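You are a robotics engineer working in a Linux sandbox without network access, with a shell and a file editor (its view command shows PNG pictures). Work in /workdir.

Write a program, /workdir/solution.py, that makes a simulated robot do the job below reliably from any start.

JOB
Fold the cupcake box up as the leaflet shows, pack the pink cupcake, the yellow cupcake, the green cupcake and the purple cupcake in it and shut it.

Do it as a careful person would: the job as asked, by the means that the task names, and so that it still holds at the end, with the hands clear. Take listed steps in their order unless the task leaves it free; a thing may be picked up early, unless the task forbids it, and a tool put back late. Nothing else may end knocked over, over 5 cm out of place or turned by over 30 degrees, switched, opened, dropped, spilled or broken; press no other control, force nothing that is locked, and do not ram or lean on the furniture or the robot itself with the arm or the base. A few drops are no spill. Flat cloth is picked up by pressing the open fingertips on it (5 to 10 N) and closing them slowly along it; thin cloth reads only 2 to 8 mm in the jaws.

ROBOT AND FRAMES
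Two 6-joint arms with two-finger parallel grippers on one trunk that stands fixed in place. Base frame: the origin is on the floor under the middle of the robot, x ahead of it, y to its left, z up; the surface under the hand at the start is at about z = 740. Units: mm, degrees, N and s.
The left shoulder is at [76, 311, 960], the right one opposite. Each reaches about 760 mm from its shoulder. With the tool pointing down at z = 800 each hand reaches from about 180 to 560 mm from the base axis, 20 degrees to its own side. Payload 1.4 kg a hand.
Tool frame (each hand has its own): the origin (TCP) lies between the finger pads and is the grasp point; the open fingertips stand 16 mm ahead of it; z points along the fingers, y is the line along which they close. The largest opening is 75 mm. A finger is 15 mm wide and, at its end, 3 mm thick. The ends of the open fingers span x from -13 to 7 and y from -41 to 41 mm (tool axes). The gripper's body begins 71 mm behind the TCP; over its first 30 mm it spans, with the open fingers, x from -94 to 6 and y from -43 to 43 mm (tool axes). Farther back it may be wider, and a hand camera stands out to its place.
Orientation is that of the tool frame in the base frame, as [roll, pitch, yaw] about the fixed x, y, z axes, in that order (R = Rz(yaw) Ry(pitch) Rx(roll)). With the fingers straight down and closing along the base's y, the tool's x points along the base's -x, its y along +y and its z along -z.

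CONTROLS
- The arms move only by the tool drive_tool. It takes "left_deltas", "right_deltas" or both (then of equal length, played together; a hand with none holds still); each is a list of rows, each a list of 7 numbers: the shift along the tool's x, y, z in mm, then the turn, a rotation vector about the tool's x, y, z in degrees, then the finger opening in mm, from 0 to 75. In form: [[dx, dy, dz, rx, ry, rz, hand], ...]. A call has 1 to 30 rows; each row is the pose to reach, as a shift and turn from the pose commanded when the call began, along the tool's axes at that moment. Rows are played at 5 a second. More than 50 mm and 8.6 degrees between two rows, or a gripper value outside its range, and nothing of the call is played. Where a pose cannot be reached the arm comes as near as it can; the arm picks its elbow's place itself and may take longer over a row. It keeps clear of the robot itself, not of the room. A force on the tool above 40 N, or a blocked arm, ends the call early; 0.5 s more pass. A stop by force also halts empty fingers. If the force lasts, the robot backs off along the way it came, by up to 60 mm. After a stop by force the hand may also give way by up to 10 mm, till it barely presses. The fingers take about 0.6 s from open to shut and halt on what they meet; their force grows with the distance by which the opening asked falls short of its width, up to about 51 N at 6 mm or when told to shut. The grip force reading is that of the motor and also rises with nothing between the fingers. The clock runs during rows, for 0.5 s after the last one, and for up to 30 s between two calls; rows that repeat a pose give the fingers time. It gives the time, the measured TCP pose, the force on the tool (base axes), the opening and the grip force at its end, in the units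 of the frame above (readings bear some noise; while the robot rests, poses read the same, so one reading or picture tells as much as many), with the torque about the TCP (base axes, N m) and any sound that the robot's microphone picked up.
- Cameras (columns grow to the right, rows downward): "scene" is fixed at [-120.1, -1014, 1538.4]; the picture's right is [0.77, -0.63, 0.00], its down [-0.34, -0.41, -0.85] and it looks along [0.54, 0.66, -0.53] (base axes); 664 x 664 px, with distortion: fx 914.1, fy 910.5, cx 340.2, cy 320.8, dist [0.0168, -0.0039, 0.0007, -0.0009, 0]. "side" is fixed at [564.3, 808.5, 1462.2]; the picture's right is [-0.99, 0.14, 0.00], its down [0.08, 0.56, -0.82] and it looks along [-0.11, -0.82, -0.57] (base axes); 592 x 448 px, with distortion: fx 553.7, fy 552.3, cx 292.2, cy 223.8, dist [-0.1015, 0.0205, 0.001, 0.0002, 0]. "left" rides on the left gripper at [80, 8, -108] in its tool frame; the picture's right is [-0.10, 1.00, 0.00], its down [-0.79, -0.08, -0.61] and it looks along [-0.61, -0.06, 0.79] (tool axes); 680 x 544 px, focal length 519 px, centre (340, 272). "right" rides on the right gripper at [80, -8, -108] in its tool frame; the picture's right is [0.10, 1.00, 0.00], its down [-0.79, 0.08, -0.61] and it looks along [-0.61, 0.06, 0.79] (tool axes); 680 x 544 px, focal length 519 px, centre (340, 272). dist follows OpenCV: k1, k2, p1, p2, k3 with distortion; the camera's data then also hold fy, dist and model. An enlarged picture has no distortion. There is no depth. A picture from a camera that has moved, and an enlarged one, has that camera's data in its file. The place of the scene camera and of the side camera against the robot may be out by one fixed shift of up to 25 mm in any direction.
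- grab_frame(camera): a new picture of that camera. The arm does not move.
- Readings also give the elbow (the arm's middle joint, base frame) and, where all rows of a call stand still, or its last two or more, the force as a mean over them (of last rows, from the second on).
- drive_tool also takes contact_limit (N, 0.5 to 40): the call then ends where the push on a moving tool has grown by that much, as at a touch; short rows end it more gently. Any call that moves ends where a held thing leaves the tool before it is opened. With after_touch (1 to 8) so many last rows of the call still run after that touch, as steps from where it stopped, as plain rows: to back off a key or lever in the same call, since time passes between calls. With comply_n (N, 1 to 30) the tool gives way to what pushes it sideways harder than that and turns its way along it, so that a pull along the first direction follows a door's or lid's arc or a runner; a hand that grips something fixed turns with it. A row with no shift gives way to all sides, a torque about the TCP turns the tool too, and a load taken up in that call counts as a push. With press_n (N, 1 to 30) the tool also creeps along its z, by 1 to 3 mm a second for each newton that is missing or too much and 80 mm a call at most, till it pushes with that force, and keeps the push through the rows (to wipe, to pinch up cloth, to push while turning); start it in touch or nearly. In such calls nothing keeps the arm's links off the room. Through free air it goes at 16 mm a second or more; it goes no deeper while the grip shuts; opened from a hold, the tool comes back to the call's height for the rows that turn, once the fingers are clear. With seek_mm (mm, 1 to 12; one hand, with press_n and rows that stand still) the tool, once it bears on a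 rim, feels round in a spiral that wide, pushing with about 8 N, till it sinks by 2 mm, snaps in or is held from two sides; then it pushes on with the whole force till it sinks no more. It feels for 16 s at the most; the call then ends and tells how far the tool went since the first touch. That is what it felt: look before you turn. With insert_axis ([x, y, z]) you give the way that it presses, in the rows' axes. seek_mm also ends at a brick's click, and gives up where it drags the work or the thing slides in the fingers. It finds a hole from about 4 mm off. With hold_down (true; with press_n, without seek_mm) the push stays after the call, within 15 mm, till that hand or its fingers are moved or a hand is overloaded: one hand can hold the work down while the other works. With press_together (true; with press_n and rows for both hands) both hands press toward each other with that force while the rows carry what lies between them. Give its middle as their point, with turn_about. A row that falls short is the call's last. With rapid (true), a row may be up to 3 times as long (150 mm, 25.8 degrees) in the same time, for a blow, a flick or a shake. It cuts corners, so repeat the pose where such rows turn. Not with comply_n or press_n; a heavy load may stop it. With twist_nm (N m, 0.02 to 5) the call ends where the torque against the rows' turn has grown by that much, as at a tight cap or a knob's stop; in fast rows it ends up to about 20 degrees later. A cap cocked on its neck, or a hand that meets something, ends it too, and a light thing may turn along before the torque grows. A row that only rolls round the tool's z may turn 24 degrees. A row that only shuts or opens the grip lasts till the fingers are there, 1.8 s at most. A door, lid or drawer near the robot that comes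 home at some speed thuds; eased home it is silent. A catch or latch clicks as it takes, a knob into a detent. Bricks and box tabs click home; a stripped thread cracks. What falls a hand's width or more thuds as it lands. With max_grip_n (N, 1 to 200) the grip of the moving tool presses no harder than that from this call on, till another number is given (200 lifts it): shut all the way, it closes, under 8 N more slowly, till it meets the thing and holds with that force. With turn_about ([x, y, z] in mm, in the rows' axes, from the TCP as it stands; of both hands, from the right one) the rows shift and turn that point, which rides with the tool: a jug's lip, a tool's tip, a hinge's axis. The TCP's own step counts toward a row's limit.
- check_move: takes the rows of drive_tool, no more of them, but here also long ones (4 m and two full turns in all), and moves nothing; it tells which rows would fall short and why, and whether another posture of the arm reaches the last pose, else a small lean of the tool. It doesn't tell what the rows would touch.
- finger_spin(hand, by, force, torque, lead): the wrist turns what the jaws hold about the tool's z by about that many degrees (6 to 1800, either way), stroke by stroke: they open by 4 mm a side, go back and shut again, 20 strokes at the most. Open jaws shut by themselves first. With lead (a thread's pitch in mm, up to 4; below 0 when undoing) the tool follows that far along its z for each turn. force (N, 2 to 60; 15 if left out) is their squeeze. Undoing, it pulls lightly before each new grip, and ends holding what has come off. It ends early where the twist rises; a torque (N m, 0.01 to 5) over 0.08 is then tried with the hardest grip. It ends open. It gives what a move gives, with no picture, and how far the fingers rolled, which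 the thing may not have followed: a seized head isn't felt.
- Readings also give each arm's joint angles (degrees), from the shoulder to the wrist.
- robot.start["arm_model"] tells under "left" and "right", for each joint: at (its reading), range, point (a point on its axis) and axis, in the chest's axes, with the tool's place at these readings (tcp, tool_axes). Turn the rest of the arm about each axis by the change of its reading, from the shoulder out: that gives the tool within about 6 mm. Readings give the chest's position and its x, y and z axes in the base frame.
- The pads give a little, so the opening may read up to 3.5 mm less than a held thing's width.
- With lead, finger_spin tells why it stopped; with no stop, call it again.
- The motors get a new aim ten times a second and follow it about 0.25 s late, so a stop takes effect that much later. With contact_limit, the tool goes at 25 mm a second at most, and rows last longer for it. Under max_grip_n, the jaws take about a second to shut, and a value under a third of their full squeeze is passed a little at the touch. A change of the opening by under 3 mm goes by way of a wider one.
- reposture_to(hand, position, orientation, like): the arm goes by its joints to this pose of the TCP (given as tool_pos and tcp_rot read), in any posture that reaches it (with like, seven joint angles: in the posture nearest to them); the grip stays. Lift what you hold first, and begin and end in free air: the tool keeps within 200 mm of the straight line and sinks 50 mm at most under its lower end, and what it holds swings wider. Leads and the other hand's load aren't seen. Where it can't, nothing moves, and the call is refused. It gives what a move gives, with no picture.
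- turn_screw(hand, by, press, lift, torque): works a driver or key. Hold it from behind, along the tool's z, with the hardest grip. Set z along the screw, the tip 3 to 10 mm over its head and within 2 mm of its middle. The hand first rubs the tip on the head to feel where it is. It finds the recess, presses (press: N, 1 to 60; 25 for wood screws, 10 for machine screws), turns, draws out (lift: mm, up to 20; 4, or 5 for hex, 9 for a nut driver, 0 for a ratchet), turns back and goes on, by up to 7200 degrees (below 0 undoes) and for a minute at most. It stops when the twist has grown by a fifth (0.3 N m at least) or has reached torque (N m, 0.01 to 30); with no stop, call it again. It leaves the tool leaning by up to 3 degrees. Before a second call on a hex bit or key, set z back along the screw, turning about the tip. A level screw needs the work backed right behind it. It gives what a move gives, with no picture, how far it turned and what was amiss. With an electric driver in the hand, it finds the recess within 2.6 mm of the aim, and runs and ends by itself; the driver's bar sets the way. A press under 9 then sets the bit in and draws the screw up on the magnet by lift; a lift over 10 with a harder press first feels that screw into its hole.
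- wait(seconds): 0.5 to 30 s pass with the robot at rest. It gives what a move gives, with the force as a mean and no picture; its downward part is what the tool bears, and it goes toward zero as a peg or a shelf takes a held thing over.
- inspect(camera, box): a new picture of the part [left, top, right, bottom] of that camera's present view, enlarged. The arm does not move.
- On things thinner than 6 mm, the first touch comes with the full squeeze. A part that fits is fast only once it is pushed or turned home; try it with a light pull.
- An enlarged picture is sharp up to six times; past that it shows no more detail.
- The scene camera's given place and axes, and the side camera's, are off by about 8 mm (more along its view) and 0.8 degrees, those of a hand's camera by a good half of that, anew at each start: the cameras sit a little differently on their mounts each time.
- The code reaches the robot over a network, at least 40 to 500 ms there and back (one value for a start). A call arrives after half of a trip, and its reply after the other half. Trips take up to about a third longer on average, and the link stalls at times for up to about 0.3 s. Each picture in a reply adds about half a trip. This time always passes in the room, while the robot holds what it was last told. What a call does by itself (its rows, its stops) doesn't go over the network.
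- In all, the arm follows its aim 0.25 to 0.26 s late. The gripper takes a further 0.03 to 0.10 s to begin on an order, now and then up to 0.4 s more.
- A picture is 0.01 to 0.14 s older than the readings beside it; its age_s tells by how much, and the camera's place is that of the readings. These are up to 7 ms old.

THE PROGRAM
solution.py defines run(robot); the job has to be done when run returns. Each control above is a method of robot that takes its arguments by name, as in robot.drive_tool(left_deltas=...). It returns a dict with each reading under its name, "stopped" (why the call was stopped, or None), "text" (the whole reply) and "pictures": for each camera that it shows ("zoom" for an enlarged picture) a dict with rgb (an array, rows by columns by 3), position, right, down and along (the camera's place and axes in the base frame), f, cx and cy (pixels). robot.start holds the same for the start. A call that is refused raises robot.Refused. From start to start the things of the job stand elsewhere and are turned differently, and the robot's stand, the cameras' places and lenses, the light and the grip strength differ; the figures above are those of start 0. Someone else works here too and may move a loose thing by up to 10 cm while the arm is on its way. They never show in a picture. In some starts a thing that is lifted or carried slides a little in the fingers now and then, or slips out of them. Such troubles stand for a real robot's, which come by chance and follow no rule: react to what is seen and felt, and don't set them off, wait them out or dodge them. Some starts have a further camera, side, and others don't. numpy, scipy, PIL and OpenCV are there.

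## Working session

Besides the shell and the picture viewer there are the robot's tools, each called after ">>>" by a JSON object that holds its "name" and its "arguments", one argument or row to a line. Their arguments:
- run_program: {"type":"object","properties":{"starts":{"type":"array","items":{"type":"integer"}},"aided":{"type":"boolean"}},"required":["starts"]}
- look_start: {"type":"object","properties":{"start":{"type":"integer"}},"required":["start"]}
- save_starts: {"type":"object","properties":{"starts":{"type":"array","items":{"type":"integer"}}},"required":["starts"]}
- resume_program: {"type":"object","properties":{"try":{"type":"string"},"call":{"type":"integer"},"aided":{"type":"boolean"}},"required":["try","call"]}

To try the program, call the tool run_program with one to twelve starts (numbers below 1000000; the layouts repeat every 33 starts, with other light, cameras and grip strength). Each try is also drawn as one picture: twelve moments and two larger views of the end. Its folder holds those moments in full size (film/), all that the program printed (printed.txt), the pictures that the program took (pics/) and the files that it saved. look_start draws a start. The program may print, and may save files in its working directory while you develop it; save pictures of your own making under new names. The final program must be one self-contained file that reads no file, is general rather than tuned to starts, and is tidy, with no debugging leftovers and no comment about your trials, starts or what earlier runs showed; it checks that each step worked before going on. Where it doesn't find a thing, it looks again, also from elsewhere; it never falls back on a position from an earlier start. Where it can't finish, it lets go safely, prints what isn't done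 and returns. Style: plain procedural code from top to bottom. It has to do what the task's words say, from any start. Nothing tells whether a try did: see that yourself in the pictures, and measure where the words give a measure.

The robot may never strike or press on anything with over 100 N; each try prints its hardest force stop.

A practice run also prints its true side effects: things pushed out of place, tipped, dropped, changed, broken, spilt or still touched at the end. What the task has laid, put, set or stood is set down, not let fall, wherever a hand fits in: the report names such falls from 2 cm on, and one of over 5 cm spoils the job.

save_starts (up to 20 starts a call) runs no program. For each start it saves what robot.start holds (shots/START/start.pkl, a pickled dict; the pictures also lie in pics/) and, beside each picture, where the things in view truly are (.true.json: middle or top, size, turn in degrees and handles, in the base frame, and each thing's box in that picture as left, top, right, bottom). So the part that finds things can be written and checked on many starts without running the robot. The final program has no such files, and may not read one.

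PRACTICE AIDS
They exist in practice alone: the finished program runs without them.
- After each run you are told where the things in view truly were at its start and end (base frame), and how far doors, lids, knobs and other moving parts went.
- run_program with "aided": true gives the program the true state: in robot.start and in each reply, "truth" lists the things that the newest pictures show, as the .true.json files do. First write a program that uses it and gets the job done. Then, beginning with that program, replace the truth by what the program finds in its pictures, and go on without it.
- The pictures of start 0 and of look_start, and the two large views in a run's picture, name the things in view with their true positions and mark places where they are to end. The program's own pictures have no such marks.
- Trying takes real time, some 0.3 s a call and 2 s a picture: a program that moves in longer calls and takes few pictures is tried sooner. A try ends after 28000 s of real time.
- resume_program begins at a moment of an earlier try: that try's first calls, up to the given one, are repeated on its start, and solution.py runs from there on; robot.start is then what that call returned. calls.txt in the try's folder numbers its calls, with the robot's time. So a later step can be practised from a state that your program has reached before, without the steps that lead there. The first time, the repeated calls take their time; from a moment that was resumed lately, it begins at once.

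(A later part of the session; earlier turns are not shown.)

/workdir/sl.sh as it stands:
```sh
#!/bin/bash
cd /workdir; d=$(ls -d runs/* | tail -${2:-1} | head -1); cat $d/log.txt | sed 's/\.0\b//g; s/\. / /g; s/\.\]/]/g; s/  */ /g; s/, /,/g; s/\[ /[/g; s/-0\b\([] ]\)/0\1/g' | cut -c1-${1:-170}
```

```bash
cd /workdir; ./sl.sh | tail -n +13
```

```text
left [-1.2 0.2 0.8 4.4 1.5 -0.5] [-3.1 0.9 0.1] [10.7 3.7 -2.7]
 [-0.7 1.6 -1.3] [0.1 0.3 0.2] raw [-9.5 24.4 -13.3]
 [1.3 -0.2 -1.4] [0 -0.2 -0.3] raw [-15.9 14.6 0.9]
 [-3.8 1.2 -0.6] [0.1 -0.2 0.2] raw [-4.9 27 -1.8]
 [1 0 2.4] [0.1 0.2 -0.1] raw [-15.2 14.4 -3 ]
 [2.3 -2.3 0.1] [0.2 0 0.2] raw [2.2 27.8 -3 ]
 [-0.9 -0.5 1 ] [0.1 0 -0.3] raw [-7 27.3 -9.5]
right [1.1 0.3 -1.3 1.7 -0.1 1.5] [-4.5 -6.2 0.2] [0.7 -6.8 -4.9]
 [-1.2 0.5 0.2] [0 -0.5 -0.2] raw [-8.3 4.6 1.4]
 [0 -2.5 -0.5] [0.1 0.3 -0.1] raw [-8.4 2.6 -1.8]
 [1.8 1.1 -1 ] [0 0 0.3] raw [-1.4 6.4 2.3]
 [0.9 1 -0.2] [-0.2 0.2 0.1] raw [-12.6 5.4 -0.8]
 [-1 -0.7 0.7] [0.2 -0.2 0 ] raw [-9.1 -0.6 1.8]
 [-0.4 0.1 0.4] [-0.1 0 0 ] raw [-12.5 4 -1.5]
[403.3 5.2 174 ] [413 -6 173]
MARK cal call 28
pressed t74 r [0 45 3] e [0 0 0] F [-1 -2 -9] w75 box(413,-6,741,173 t0) 
dragged t80 r [-4 51 4] e [-1 -4 1] F [1 0 -7] w75 box(401,-30,741,-179 t0) 
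[391.7 -19 -178 ]
MARK dragged call 33
 option left (300,30,1) margin 29
 option right (10,-1) margin 26
 ODD ['stops so far: 1','stopped in row 11 (left hand): the arm was blocked (hand on something outside); the commanded pose is now the measured one']
```

```bash
cd /workdir; ls; ls src dev; wc -l src/* dev/*.py
```

```text
__pycache__
dev
geo.py
mk.sh
mont.py
pics
runs
shots
sl.sh
solution.py
src
start0
summ.py
topv.py
dev:
030_start10.pkl
030_start12.pkl
base0.py
cal9.pkl
col.py
e1.py
e10.py
e11.py
e12.py
e2.py
e3.py
e4.py
e5.py
e6.py
e7.py
e8.py
e9.py
feas.py
h.py
kin.py
off.py
t_cal.py
t_find.py
t_kin.py
v1.py
v2.py
v3.py
v4.py
x_act.py
x_cal.py
xlib.py

src:
a_kin.py
b_box.py
c_arm.py
d_see.py
  135 src/a_kin.py
   50 src/b_box.py
  138 src/c_arm.py
  216 src/d_see.py
   11 dev/base0.py
   22 dev/col.py
   29 dev/e1.py
   34 dev/e10.py
   20 dev/e11.py
    8 dev/e12.py
   27 dev/e2.py
   12 dev/e3.py
   14 dev/e4.py
   32 dev/e5.py
   14 dev/e6.py
   32 dev/e7.py
   20 dev/e8.py
    7 dev/e9.py
   26 dev/feas.py
   53 dev/h.py
  106 dev/kin.py
   12 dev/off.py
   31 dev/t_cal.py
   16 dev/t_find.py
   15 dev/t_kin.py
   19 dev/v1.py
   46 dev/v2.py
   25 dev/v3.py
   42 dev/v4.py
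   97 dev/x_act.py
   49 dev/x_cal.py
  120 dev/xlib.py
 1478 total
```

```bash
cd /workdir; cat src/a_kin.py src/b_box.py src/c_arm.py
```

```text
import math

import cv2
import numpy as np
from scipy import ndimage
from scipy.optimize import least_squares
from scipy.spatial.transform import Rotation

TABLE_Z = 740.0
X, Y, UP = np.eye(3)
SIDE = {"left": 1.0, "right": -1.0}
OTHER = {"left": "right", "right": "left"}


# ---------------------------------------------------------------- poses

def unit(v):
    v = np.asarray(v, float)
    return v / np.linalg.norm(v)


def rot(vector):
    """Rotation matrix of a rotation vector given in degrees."""
    return cv2.Rodrigues(np.radians(np.asarray(vector, float)))[0]


def rot_vector(R):
    return np.degrees(Rotation.from_matrix(R).as_rotvec())


def pose(R, p):
    T = np.eye(4)
    T[:3, :3] = R
    T[:3, 3] = p
    return T


def shift(d):
    return pose(np.eye(3), d)


def turn(point, vector):
    """The turn by a rotation vector about an axis through the point."""
    R = rot(vector)
    return pose(R, np.asarray(point, float) - R @ np.asarray(point, float))


def inverse(T):
    return pose(T[:3, :3].T, -T[:3, :3].T @ T[:3, 3])


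def apply(T, points):
    return np.asarray(points, float) @ T[:3, :3].T + T[:3, 3]


def between(A, B, t):
    return pose(A[:3, :3] @ rot(t * rot_vector(A[:3, :3].T @ B[:3, :3])), A[:3, 3] * (1 - t) + B[:3, 3] * t)


def wrap(angle):
    return (angle + 180.0) % 360.0 - 180.0


def heading(angle):
    return np.array([math.cos(math.radians(angle)), math.sin(math.radians(angle)), 0.0])


def bearing(v):
    return math.degrees(math.atan2(v[1], v[0]))


def tool(tip, along, camera):
    """The tool pose with the fingertips at tip, pointing along, and the camera on the given side."""
    z = unit(along)
    x = unit(np.asarray(camera, float) - z * (z @ camera))
    return pose(np.stack([x, np.cross(z, x), z], 1), np.asarray(tip, float) - 16.0 * z)


def tip_of(T):
    return T[..., :3, 3] + 16.0 * T[..., :3, 2]


# ---------------------------------------------------------------- the arms' geometry

LOW = np.array([-148.0, -88.0, 2.0, -88.0, 2.0, -118.0])
HIGH = np.array([173.0, 118.0, 175.0, 88.0, 178.0, 118.0])


def shoulder(hand):
    return np.array([60.0, 300.0 * SIDE[hand], 960.0])


def joint_angles(hand, T):
    """Joint angles (elbow up) for a tool pose or an array of them; the elbow is straight where out of reach."""
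    s = SIDE[hand]
    x, z = T[..., :3, 0], T[..., :3, 2]
    w = T[..., :3, 3] - 166.2 * z - 44.2 * x - shoulder(hand)
    azimuth = np.arctan2(w[..., 1], w[..., 0])
    radial = np.stack([np.cos(azimuth), np.sin(azimuth), 0 * azimuth], -1)
    pitch = np.arctan2((z * radial).sum(-1), z[..., 2]) % (2 * np.pi)
    r = np.hypot(w[..., 0], w[..., 1]) - 20.0 - 74.0 * np.sin(pitch)
    h = w[..., 2] - 74.0 * np.cos(pitch)
    elbow = np.arccos(np.clip((r * r + h * h - 264.0 ** 2 - 252.2 ** 2) / (2 * 264.0 * 252.2), -1, 1))
    lean = np.arctan2(r, h) - np.arctan2(252.2 * np.sin(elbow), 264.0 + 252.2 * np.cos(elbow))
    elbow = elbow + np.radians(13.75)
    swing = np.arcsin(np.clip((z * np.cross(UP, radial)).sum(-1), -1, 1))
    x0 = np.cos(pitch)[..., None] * radial - np.sin(pitch)[..., None] * UP
    roll = np.arctan2((x * np.cross(z, x0)).sum(-1), (x * x0).sum(-1))
    return np.degrees(np.stack([-s * azimuth, lean, elbow, pitch - lean - elbow, s * swing + np.pi / 2, -s * roll], -1))


def chain(hand, q):
    """The tool pose for these joint angles, with a point on each joint's axis and the axes."""
    s = SIDE[hand]
    radial = heading(-s * q[0])
    lateral = np.array([-radial[1], radial[0], 0.0])

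    def leaning(angle):
        return radial * math.sin(math.radians(angle)) + UP * math.cos(math.radians(angle))

    pitch = q[1] + q[2] + q[3]
    root = shoulder(hand) + 20.0 * radial
    elbow = root + 264.0 * leaning(q[1])
    wrist = elbow + 252.2 * leaning(q[1] + q[2] - 13.75)
    swivel = wrist + 74.0 * leaning(pitch)
    x0 = leaning(pitch + 90.0)
    swing = math.radians(s * (q[4] - 90.0))
    z = leaning(pitch) * math.cos(swing) + lateral * math.sin(swing)
    y0 = lateral * math.cos(swing) - leaning(pitch) * math.sin(swing)
    roll = math.radians(-s * q[5])
    x = x0 * math.cos(roll) + y0 * math.sin(roll)
    y = y0 * math.cos(roll) - x0 * math.sin(roll)
    return (pose(np.stack([x, y, z], 1), swivel + 166.2 * z + 44.2 * x),
            np.array([shoulder(hand), root, elbow, wrist, swivel, swivel]),
            np.array([-s * UP, lateral, lateral, lateral, -s * x0, -s * z]))


# ---------------------------------------------------------------- the box

CARD = 3.0


def box_panels():
    """Each panel's parent, a point of its crease, the way out from the crease and its outline, as it lies flat."""
    def symmetric(half):
        return half + [(-x, y) for x, y in half[::-1]]

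    panels = {
        "base": (None, (0, 0), X, symmetric([(76.5, -81.5), (76.5, 81.5)])),
        "front": ("base", (0, -81.5), -Y, symmetric([(74.1, -134.7), (74.1, -81.5)])),
        "rim": ("front", (0, -134.7), -Y, symmetric([(74.1, -141.4), (74.1, -134.7)])),
        "inner": ("rim", (0, -141.4), -Y, symmetric([(24, -193.7), (26, -196.7), (58, -196.7), (60, -193.7),
                                                     (71.2, -193.7), (74.1, -141.4)])),
        "back": ("base", (0, 81.5), Y, symmetric([(74.1, 81.5), (74.1, 134.8)])),
        "lid": ("back", (0, 134.8), Y, symmetric([(72, 134.8), (72, 288)])),
        "flap": ("lid", (0, 288), Y, symmetric([(67.8, 288), (55.9, 333.5)]))}
    ear = [(80, 78), (128.1, 78), (128.1, 119), (118.3, 138.7), (80, 138.7)]
    wing = [(72, 140.8), (82, 143.2), (91, 149.4), (99.6, 159.2), (108.2, 172), (117.5, 190), (117.5, 264), (72, 282)]
    for name, s in (("right", 1), ("left", -1)):
        def mirrored(outline, t=1):
            return [(s * x, t * y) for x, y in outline][::s * t]

        panels[name + " side"] = ("base", (s * 76.5, 0), s * X, mirrored([(76.5, -78), (130, -78), (130, 78), (76.5, 78)]))
        panels[name + " front ear"] = (name + " side", (s * 104, -78), -Y, mirrored(ear, -1))
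        panels[name + " back ear"] = (name + " side", (s * 104, 78), Y, mirrored(ear))
        panels[name + " wing"] = ("lid", (s * 72, 227), s * X, mirrored(wing))
    return {name: {"parent": parent, "crease": np.array([*point, CARD / 2]), "out": out, "axis": np.cross(out, UP),
                   "outline": np.array([(x, y, CARD / 2) for x, y in outline])}
            for name, (parent, point, out, outline) in panels.items()}


PANELS = box_panels()


def place_pose(place):
    """The pose of the box's base for a place (x, y, turn) on the table."""
    return pose(rot(UP * place[2]), [place[0], place[1], TABLE_Z])


def folded(name, angles):
    """The pose that takes a panel from lying flat to where these crease angles put it."""
    panel = PANELS[name]
    if panel["parent"] is None:
        return np.eye(4)
    return folded(panel["parent"], angles) @ turn(panel["crease"], panel["axis"] * angles.get(name, 0.0))


# ---------------------------------------------------------------- moving the arms

STIFFNESS = np.array([80.0, 80.0, 80.0, 10.0, 10.0, 10.0])  # N m per radian
OPEN = 75.0
NO_FORCE = np.zeros(3)
ARM = {}


class Trouble(Exception):
    """A step did not go as it should."""


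def step(T, opening, force=NO_FORCE, finger=0.0):
    """A tool pose and opening, with the force to exert at the tips' middle or (finger +-1) at one tip."""
    return T, float(opening), np.asarray(force, float), float(finger)


def moved(B, steps):
    return [step(B @ T, opening, B[:3, :3] @ force, finger) for T, opening, force, finger in steps]


def read_pose(reading, hand):
    R = Rotation.from_euler("xyz", reading[hand + "_tcp_rot"], degrees=True).as_matrix()
    return pose(R, reading[hand + "_tool_pos"])


def camera_pose(picture):
    return pose(np.stack([picture["right"], picture["down"], picture["along"]], 1), picture["position"])


def start_arms(robot):
    for hand in SIDE:
        T = read_pose(robot.start, hand)
        mount = inverse(T) @ camera_pose(robot.start["pictures"][hand])
        ARM[hand] = {"aim": T, "step": step(T, OPEN), "reading": robot.start, "offsets": np.zeros(6),
                     "base": np.eye(4), "given mount": mount, "mount": mount, "fingers": None}


def joints_at(hand, T):
    return joint_angles(hand, inverse(ARM[hand]["base"]) @ T)


def corrected(hand, T):
    """The true pose for a pose as it is read."""
    return ARM[hand]["base"] @ chain(hand, joint_angles(hand, T) + ARM[hand]["offsets"])[0]


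# Balls (tool x, y, z, radius) that cover the camera, the gripper's body and the wrist.
HULL = np.array([[80.0, 0.0, -108.0, 28.0], [-44.0, 0.0, -166.0, 50.0], [-44.0, 0.0, -115.0, 35.0],
                 [-88.0, 33.0, -82.0, 12.0], [-88.0, -33.0, -82.0, 12.0], [0.0, 33.0, -82.0, 12.0],
                 [0.0, -33.0, -82.0, 12.0]])


def hull_points(T):
    return np.einsum("...ij,kj->...ki", T[..., :3, :3], HULL[:, :3]) + T[..., None, :3, 3]


def reach_margin(hand, T):
    """How far poses are from the joints' limits (degrees), the table and the robot's body (in 3 mm)."""
    q = joints_at(hand, T)
    joints = np.minimum(np.minimum(q - LOW, HIGH - q).min(-1), (q[..., 2] - 32.0) / 2)
    balls = hull_points(T)
    body = (np.maximum(balls[..., 0] - 140.0, balls[..., 2] - 1010.0) - HULL[:, 3]).min(-1)
    table = (balls[..., 2] - HULL[:, 3] - TABLE_Z).min(-1)
    return np.minimum(joints, np.minimum(body / 3, table))


def tool_pose(hand):
    return corrected(hand, read_pose(ARM[hand]["reading"], hand))


def jaw_gap(hand):
    return ARM[hand]["reading"][hand + "_opening"]


def aim_for(hand, target):
    """The pose to command: the joints are springs, so a force is asked for by aiming beyond the contact."""
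    T, opening, force, finger = target
    q = joints_at(hand, T)
    T, points, axes = chain(hand, q)
    torque = np.cross(axes, (apply(T, [0.0, finger * opening / 2, 16.0]) - points) / 1000.0) @ force
    return chain(hand, q + np.degrees(torque / STIFFNESS) - ARM[hand]["offsets"])[0]


def blend(a, b, t):
    return step(between(a[0], b[0], t), *(u * (1 - t) + v * t for u, v in zip(a[1:], b[1:])))


def drive(robot, hand, steps, pace=1.0, rest=0, **options):
    """Takes one hand through the steps; pace 1 is as fast as rows may go, and rest rows follow at the end."""
    arm = ARM[hand]
    rows, last, last_aim = [], arm["step"], arm["aim"]
    for target in steps:
        D = inverse(last_aim) @ aim_for(hand, target)
        size = max(np.linalg.norm(D[:3, 3]) / 42.0, np.linalg.norm(rot_vector(D[:3, :3])) / 7.2, 0.01)
        count = math.ceil(size / pace)
        for i in range(count):
            last_row = blend(last, target, (i + 1) / count)
            rows.append((aim_for(hand, last_row), last_row))
        last, last_aim = target, rows[-1][0]
    rows += [rows[-1]] * rest
    for first in range(0, len(rows), 24):
        part = rows[first:first + 24]
        deltas = [inverse(arm["aim"]) @ aim for aim, _ in part]
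        deltas = [[*map(float, D[:3, 3]), *map(float, rot_vector(D[:3, :3])), row[1]] for D, (_, row) in zip(deltas, part)]
        reading = robot.drive_tool(**{hand + "_deltas": deltas}, **options)
        for each in ARM.values():
            each["reading"] = reading
        arm["aim"], arm["step"] = part[-1]
        if reading["stopped"] or "would meet" in reading["text"] or "out of reach" in reading["text"]:
            for name, each in ARM.items():
                each["aim"], each["step"] = read_pose(reading, name), step(tool_pose(name), each["step"][1])
            raise Trouble("the %s arm was held up: %s" % (hand, reading["stopped"] or "it fell short"))
    return reading


def raised(T, height):
    return shift(UP * max(0.0, TABLE_Z + height - tip_of(T)[2])) @ T


def route(hand, start, end, height):
    """Poses from start up to a height, across by the joints, and to above end."""
    a, b = joints_at(hand, raised(start, height)), joints_at(hand, raised(end, height))
    count = max(1, math.ceil(np.abs(b - a).max() / 20.0))
    return [raised(ARM[hand]["base"] @ chain(hand, a + (b - a) * i / count)[0], height) for i in range(count + 1)]


def travel(robot, hand, target, height=120.0):
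    T, opening = ARM[hand]["step"][:2]
    poses = route(hand, T, target[0], height)
    drive(robot, hand, [step(poses[0], opening)] + [step(P, target[1]) for P in poses[1:]] + [target])


def park(robot, hand):
    s = SIDE[hand]
    travel(robot, hand, step(tool([300.0, 430.0 * s, 1010.0], -UP, heading(180.0 - 20.0 * s)), OPEN))
```

```bash
cd /workdir; cat src/d_see.py; cat dev/h.py dev/off.py mk.sh sl.sh
```

```text
# ---------------------------------------------------------------- pictures

CARD_COLOUR = np.array([0.47, 0.18])  # log(R/B) and log(R/G), against the grey table
CAST = {}


def view_of(picture, camera):
    """A picture without distortion, with its colours measured against grey, and its camera's true pose."""
    K = np.array([[picture["f"], 0, picture["cx"] - 0.5], [0, picture.get("fy", picture["f"]), picture["cy"] - 0.5], [0, 0, 1.0]])
    rgb = picture["rgb"]
    if picture.get("dist") is not None:
        rgb = cv2.undistort(rgb, K, np.asarray(picture["dist"], float))
    rgb = cv2.GaussianBlur(rgb.astype(np.float32), (0, 0), 0.8) + 2.0
    view = {"K": K, "C": camera_pose(picture), "value": rgb.mean(-1), "seen": np.ones(rgb.shape[:2], bool), "rgb": rgb}
    if camera in ARM:
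        arm = ARM[camera]
        view["read"] = view["C"] @ inverse(arm["given mount"])
        view["C"] = corrected(camera, view["read"]) @ arm["mount"]
        if arm["fingers"] is not None:
            view["seen"] = ~arm["fingers"]
    colour = np.log(rgb[..., :1] / rgb[..., [2, 1]])
    if camera not in CAST:
        middle = cv2.warpPerspective(np.ones((100, 150), np.uint8), table_homography(view, (300, -450), 4.0), rgb.shape[1::-1])
        grey = (np.abs(colour) < [0.27, 0.16]).all(-1) & (view["value"] > 75) & (view["value"] < 200)
        grey = grey & (middle > 0) if (grey & (middle > 0)).sum() > 1500 else grey
        CAST[camera] = np.median(colour[grey], axis=0) if grey.any() else np.zeros(2)
    view["colour"] = colour - CAST[camera].astype(np.float32)
    warm, red = view["colour"][..., 0], view["colour"][..., 1]
    view["card"] = (warm > 0.3) & (warm < 0.72) & (np.abs(red - 0.4 * warm) < 0.04) & (view["value"] > 35)
    return view


def grab(robot, camera):
    return view_of(robot.grab_frame(camera=camera)["pictures"][camera], camera)


def project(view, points, C=None):
    local = apply(inverse(view["C"] if C is None else C), points) @ view["K"].T
    return local[..., :2] / np.maximum(local[..., 2:], 1.0)


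def table_homography(view, corner, cell, height=0.0):
    """Takes a map's column (along y) and row (along x) to the picture's pixels."""
    to_world = np.array([[0, cell, corner[0]], [cell, 0, corner[1]], [0, 0, TABLE_Z + height], [0, 0, 1.0]])
    return view["K"] @ inverse(view["C"])[:3] @ to_world


MAP_CORNER, MAP_CELL, MAP_SHAPE = np.array([-100.0, -900.0]), 4.0, (325, 425)


def from_above(view, image, height=0.0):
    """An image of this view drawn on the map of the table; zero where the camera does not see."""
    H = table_homography(view, MAP_CORNER, MAP_CELL, height)
    rows, columns = np.indices(MAP_SHAPE)
    ahead = H[2, 0] * columns + H[2, 1] * rows + H[2, 2] > 50.0
    return ahead * cv2.warpPerspective(image.astype(np.float32) * view["seen"], H, MAP_SHAPE[::-1],
                                       flags=cv2.INTER_LINEAR | cv2.WARP_INVERSE_MAP)


def sample(image, pixels, outside=0.0):
    return ndimage.map_coordinates(image, [pixels[..., 1], pixels[..., 0]], order=1, cval=outside, output=float)


def find_blank(views, near=None, radius=60.0, turns=range(-180, 180, 4)):
    """The place where the flat blank's outline best fits the card in these views, and how well (1 at most)."""
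    evidence = sum(from_above(v, 2.0 * v["card"] - (v["value"] > 65), CARD) for v in views)
    evidence = np.clip(evidence, -1, 1).astype(np.float32)
    allowed = np.ones(MAP_SHAPE, bool)
    if near is not None:
        allowed = np.linalg.norm(np.indices(MAP_SHAPE).transpose(1, 2, 0) * MAP_CELL + MAP_CORNER - near[:2], axis=-1) < radius
    best = (-1.0, None)
    for angle in turns:
        shape = np.zeros((191, 191), np.uint8)
        for panel in PANELS.values():
            cells = (panel["outline"] @ rot(UP * angle).T)[:, 1::-1] / MAP_CELL + 95
            cv2.fillPoly(shape, [np.round(cells * 16).astype(np.int32)], 1, shift=4)
        inner = shape - cv2.erode(shape, np.ones((13, 13), np.uint8)) * 0.7
        template = (inner - (cv2.dilate(shape, np.ones((11, 11), np.uint8)) - shape)).astype(np.float32)
        score = cv2.filter2D(evidence, -1, template, borderType=cv2.BORDER_CONSTANT) * allowed / np.abs(template).sum()
        cell = np.unravel_index(score.argmax(), MAP_SHAPE)
        if score[cell] > best[0]:
            best = (score[cell], np.array([*(MAP_CORNER + MAP_CELL * np.array(cell)), angle]))
    return best[1], best[0]


def panel_edges(panel, spacing=4.0):
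    """Points along a flat panel's outline, and the way out at each."""
    points, normals = [], []
    for a, b in zip(panel["outline"], np.roll(panel["outline"], -1, 0)):
        length = np.linalg.norm(b - a)
        for along in np.arange(3.0, length - 2.5, spacing) if length > 9 else []:
            points.append(a + (b - a) * along / length)
            normals.append(np.cross(b - a, UP) / length)
    return np.array(points).reshape(-1, 3), np.array(normals).reshape(-1, 3)


EDGES = {name: panel_edges(panel) for name, panel in PANELS.items()}


def silhouette(view, place, angles):
    mask = np.zeros(view["value"].shape, np.uint8)
    for name, panel in PANELS.items():
        corners = np.vstack([panel["outline"] + UP * CARD / 2, panel["outline"] - UP * CARD / 2])
        pixels = project(view, apply(place_pose(place) @ folded(name, angles), corners))
        cv2.fillConvexPoly(mask, cv2.convexHull(np.round(np.clip(pixels, -3000, 3000) * 16).astype(np.int32)), 1, shift=4)
    return mask


def outline_matches(view, place, angles, reach):
    """Points of the box's silhouette, each with the pixel, within reach, where card gives way to table."""
    mask = silhouette(view, place, angles)
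    warmth = view["rgb"][..., 0] - view["rgb"][..., 2]
    span = np.arange(-reach - 3, reach + 3.1, 0.5)
    matches, expected = {}, 0
    for name, (points, normals) in EDGES.items():
        T = place_pose(place) @ folded(name, angles)
        pixels = project(view, apply(T, points))
        along = project(view, apply(T, points + np.cross(UP, normals))) - pixels
        across = along[:, ::-1] * [1, -1] / np.maximum(np.linalg.norm(along, axis=1, keepdims=True), 1e-6)
        across *= np.where(sample(mask, pixels + 7 * across) > sample(mask, pixels - 7 * across), -1, 1)[:, None]
        outward = ((project(view, apply(T, points + UP)) - pixels) * across).sum(1)
        points = points + np.sign(outward)[:, None] * UP * CARD / 2
        pixels = project(view, apply(T, points))
        line = pixels[:, None] + span[None, :, None] * across[:, None]
        free = (sample(mask, pixels[:, None] + np.linspace(3, max(reach, 9), 4)[None, :, None] * across[:, None]).max(1) < 0.5)
        free &= sample(view["seen"], line[:, ::4]).min(1) > 0.99
        if not free.any():
            continue
        line, points, pixels, across = line[free], points[free], pixels[free], across[free]
        profile = sample(warmth, line)
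        fall = (profile[:, :-4] - profile[:, 4:])[:, 4:-4]
        fall *= (sample(view["card"], line)[:, :-12] > 0.5) & (sample(view["colour"][..., 0], line)[:, 12:] < 0.25)
        peak = np.clip(fall.argmax(1), 1, fall.shape[1] - 2)
        before, top, after = (fall[np.arange(len(peak)), peak + i] for i in (-1, 0, 1))
        offset = span[6:-6][peak] + np.clip(0.25 * (before - after) / np.minimum(before - 2 * top + after, -1e-6), -0.25, 0.25)
        good = top > 7
        matches[name] = (points[good], (pixels + offset[:, None] * across)[good], across[good])
        expected += free.sum()
    return matches, expected


def outline_errors(view, matches, place, angles, C):
    B = place_pose(place)
    return np.concatenate([np.zeros(0)] + [((project(view, apply(B @ folded(name, angles), points), C) - pixels) * across).sum(1)
                                           for name, (points, pixels, across) in matches.items()])


def fit_camera(view, place):
    """Moves the view's camera till the flat blank fits its picture. Returns the matches, or None if it does not fit."""
    for reach in (30, 18, 9, 5, 3):
        matches, expected = outline_matches(view, place, {}, reach)

        def errors(x):
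            C = view["C"] @ pose(rot(x[:3]), x[3:])
            return np.r_[outline_errors(view, matches, place, {}, C), x[:3] * 0.5, x[3:] * 0.1]

        fit = least_squares(errors, np.zeros(6), loss="cauchy", f_scale=max(reach / 8, 0.6))
        view["C"] = view["C"] @ pose(rot(fit.x[:3]), fit.x[3:])
    close = (np.abs(fit.fun[:-6]) < 1.0).sum()
    return matches if close > max(70, 0.55 * expected) else None


def find_fingers(views):
    """The mask of a hand's own open fingers, dark in all its views, and the pixels of their tips."""
    relative = np.max([v["value"] / np.median(v["value"][:180]) for v in views], axis=0)
    dark = ndimage.binary_opening(relative < 0.62, iterations=2)
    mask, tips = np.zeros(dark.shape, np.uint8), []
    for left, right in ((0, 340), (340, 680)):
        labels = ndimage.label(dark[110:420, left:right])[0]
        if not labels.any():
            return None, None
        rows, columns = np.nonzero(labels == np.bincount(labels.ravel())[1:].argmax() + 1)
        pixels = np.stack([columns + left, rows + 110], 1)
        cv2.fillConvexPoly(mask, cv2.convexHull(np.vstack([pixels, [[left * 2, 420]]]).astype(np.int32)), 1)
        tips.append([pixels[rows <= rows.min() + 3, 0].mean(), rows.min() + 109.5])
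    mask[410:] = 1
    return ndimage.binary_dilation(mask, iterations=5), np.array(tips)


def calibrate(sightings, tips, place):
    """Fits each arm's joint offsets, base and camera mount, and the blank's place, to fitted views of the blank."""
    spread = np.array([2.0] * 6 + [0.4] * 3 + [3.5] * 3 + [0.5] * 3 + [8.0, 8.0, 4.0])

    def errors(x):
        out = [x[:36]]
        for hand, values in zip(SIDE, x[:36].reshape(2, 18) * spread):
            arm = ARM[hand]
            arm["offsets"] = values[:6]
            arm["mount"] = arm["given mount"] @ pose(rot(values[6:9]), values[9:12])
            arm["base"] = shift(values[15:]) @ turn(shoulder(hand), values[12:15])
            for view, seen_from in sightings[hand]:
                T = place_pose(place + x[36:]) @ seen_from @ inverse(arm["mount"])
                model = corrected(hand, view["read"])
                out += [(tip_of(T) - tip_of(model)) / 1.5, rot_vector(T[:3, :3] @ model[:3, :3].T) / 0.35]
            if tips[hand] is not None:
                pixels = project(sightings[hand][0][0], [[6.5, -39.0, 16.0], [6.5, 39.0, 16.0]], arm["mount"])
                out.append((pixels - tips[hand]).ravel() / 2.0)
        return np.concatenate(out)

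    x = least_squares(errors, np.zeros(39), loss="soft_l1", f_scale=2.0, max_nfev=25).x
    errors(x)
    return place + x[36:]


def viewpoints(hand, target, distance):
    """Reachable tool poses whose camera sees the target above the fingers."""
    poses = []
    for angle in range(-180, 180, 20):
        for pitch in (-20, 0, 20):
            for roll in (-25, 0, 25):
                T = pose(rot(UP * angle) @ rot(X * roll) @ rot(Y * pitch) @ tool(NO_FORCE, -UP, X)[:3, :3], NO_FORCE)
                poses.append(shift(target - apply(T @ ARM[hand]["mount"], distance * unit([0.0, -0.27, 1.0]))) @ T)
    poses = np.array(poses)
    return poses[reach_margin(hand, poses) > 8.0]

# ================= dev harness
import pickle, json, os, time as _time
np.set_printoptions(precision=1, suppress=True, linewidth=220)
LOG=open('log.txt','w')
def log(*a): print(*a,file=LOG,flush=True)
TH={}; D={'calls':0,'n':0}
BOX=globals().get('BOX',{})
def _upd(r):
    for t in r.get('truth',[]) or []: TH[t['name'].replace('cupcake box ','')]=t
NAMES={'front wall':'front','wall top':'rim','inner wall':'inner','back wall':'back','lid':'lid','lid flap':'flap','right lid wing':'right wing','left lid wing':'left wing'}
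SHORT={'front':'F','rim':'T','inner':'I','back':'B','lid':'L','flap':'P'}
def true_angles(): return {NAMES.get(k,k):t['now'] for k,t in TH.items() if 'now' in t}
def true_place(): b=TH['cupcake box']; return np.array([*b['centre'][:2],b['yaw']])
def tstr(r=None):
    if 'cupcake box' not in TH: return ''
    b=TH['cupcake box']; a=true_angles(); old=D.get('old',{}); s=''
    key=(*b['centre'],b['yaw'],b['tilt'])
    if key!=old.get('box'): s+='box(%d,%d,%d,%d t%d) '%key
    for k,v in a.items():
        if abs(v-old.get(k,0))>0.7: s+='%s=%.0f '%(SHORT.get(k) or ''.join(w[0] for w in k.split()),v); old[k]=v
    old['box']=key; D['old']=old
    return s
class Proxy:
    def __init__(s,r): s.r=r; s.start=r.start; s.Refused=r.Refused; _upd(r.start)
    def __getattr__(s,n):
        f=getattr(s.r,n)
        def g(**k):
            r=f(**k); D['calls']+=1; _upd(r); D['t']=r.get('time',D.get('t',0)); D['last']=r
            if n=='grab_frame':
                D['n']+=1; p=r['pictures'][k['camera']]
                ok,jpg=cv2.imencode('.jpg',np.ascontiguousarray(p['rgb'][...,::-1]),[1,95]); open('s%03d.jpg'%D['n'],'wb').write(jpg.tobytes())
                pickle.dump(({a:b for a,b in p.items() if a!='rgb'},k['camera'],dict(TH),{h:{a:b for a,b in ARM[h].items() if a not in('reading','fingers')} for h in ARM},dict(CAST),dict(BOX)),open('s%03d.pkl'%D['n'],'wb'))
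            if n in('drive_tool','wait'):
                odd=[l for l in r['text'].split('\n') if not l.startswith(('left_','right_','time','chest')) and 'joints allow' not in l]
                if odd: log('   ODD',str(odd)[:300])
            return r
        return g
def say(tag,*hands):
    out=[tag,'t%.0f'%D.get('t',0)]
    Bi=inverse(place_pose(true_place())) if 'cupcake box' in TH else np.eye(4)
    for h in hands:
        r=ARM[h]['reading']; out+=[h[0],apply(Bi,tip_of(tool_pose(h))).round(),'F',(-Bi[:3,:3]@r[h+'_wrist_force']).round(),'w%.0f'%r[h+'_opening']]
    log(*out,tstr())
def mark(name):
    pickle.dump((ARM,CAST,BOX,TH,D),open('ck_%s.pkl'%name,'wb')); log('MARK',name,'call',D['calls'])
def restore(run,name):
    a,c,b,t,d=pickle.load(open('/workdir/runs/%s/ck_%s.pkl'%(run,name),'rb')); ARM.update(a); CAST.update(c); BOX.update(b); t.update(TH); TH.update(t); D.update(d)
def zoom(robot,cam,P,half=170):
    c=pickle.load(open('/workdir/shots/%d/start.pkl'%D['start'],'rb'))['pictures'][cam]
    d=np.asarray(P,float)-c['position']; z=d@c['along']; u=np.array([c['f']*(d@c['right'])/z+c['cx'],c['f']*(d@c['down'])/z+c['cy']]); hh=half*c['f']/z
    H,W=c['rgb'].shape[:2]; u=np.clip(u,hh,[W-hh,H-hh]); D['z']=D.get('z',0)+1
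    r=robot.inspect(camera=cam,box=[int(u[0]-hh),int(u[1]-hh),int(u[0]+hh),int(u[1]+hh)]); cv2.imwrite('z%02d.jpg'%D['z'],np.ascontiguousarray(r['pictures']['zoom']['rgb'][...,::-1]))
import glob,pickle,sys,os
exec(''.join(open(f).read() for f in sorted(glob.glob('/workdir/src/[a-f]*.py'))))
np.set_printoptions(precision=1,suppress=True,linewidth=200)
NAMES={'front wall':'front','wall top':'rim','inner wall':'inner','back wall':'back','lid':'lid','lid flap':'flap','right lid wing':'right wing','left lid wing':'left wing'}
def load(run,n,fingers=None):
    p,cam,th,arms,cast,box=pickle.load(open(f'/workdir/runs/{run}/s{n:03d}.pkl','rb'))
    p['rgb']=cv2.imread(f'/workdir/runs/{run}/s{n:03d}.jpg')[...,::-1]
    for h in arms: ARM.setdefault(h,{'fingers':None}).update(arms[h])
    CAST.update(cast); v=view_of(p,cam); v['cam']=cam; v['th']=th; v['box']=box
    v['angles']={NAMES.get(k,k):t['now'] for k,t in th.items() if 'now' in t}
    if 'cupcake box' in th: b=th['cupcake box']; v['place']=np.array([*b['centre'][:2],b['yaw']])
    return v
#!/bin/bash
cd /workdir; cat src/[a-f]*.py dev/h.py "$@" > solution.py; python -m py_compile solution.py
#!/bin/bash
cd /workdir; d=$(ls -d runs/* | tail -${2:-1} | head -1); cat $d/log.txt | sed 's/\.0\b//g; s/\. / /g; s/\.\]/]/g; s/  */ /g; s/, /,/g; s/\[ /[/g; s/-0\b\([] ]\)/0\1/g' | cut -c1-${1:-170}
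```

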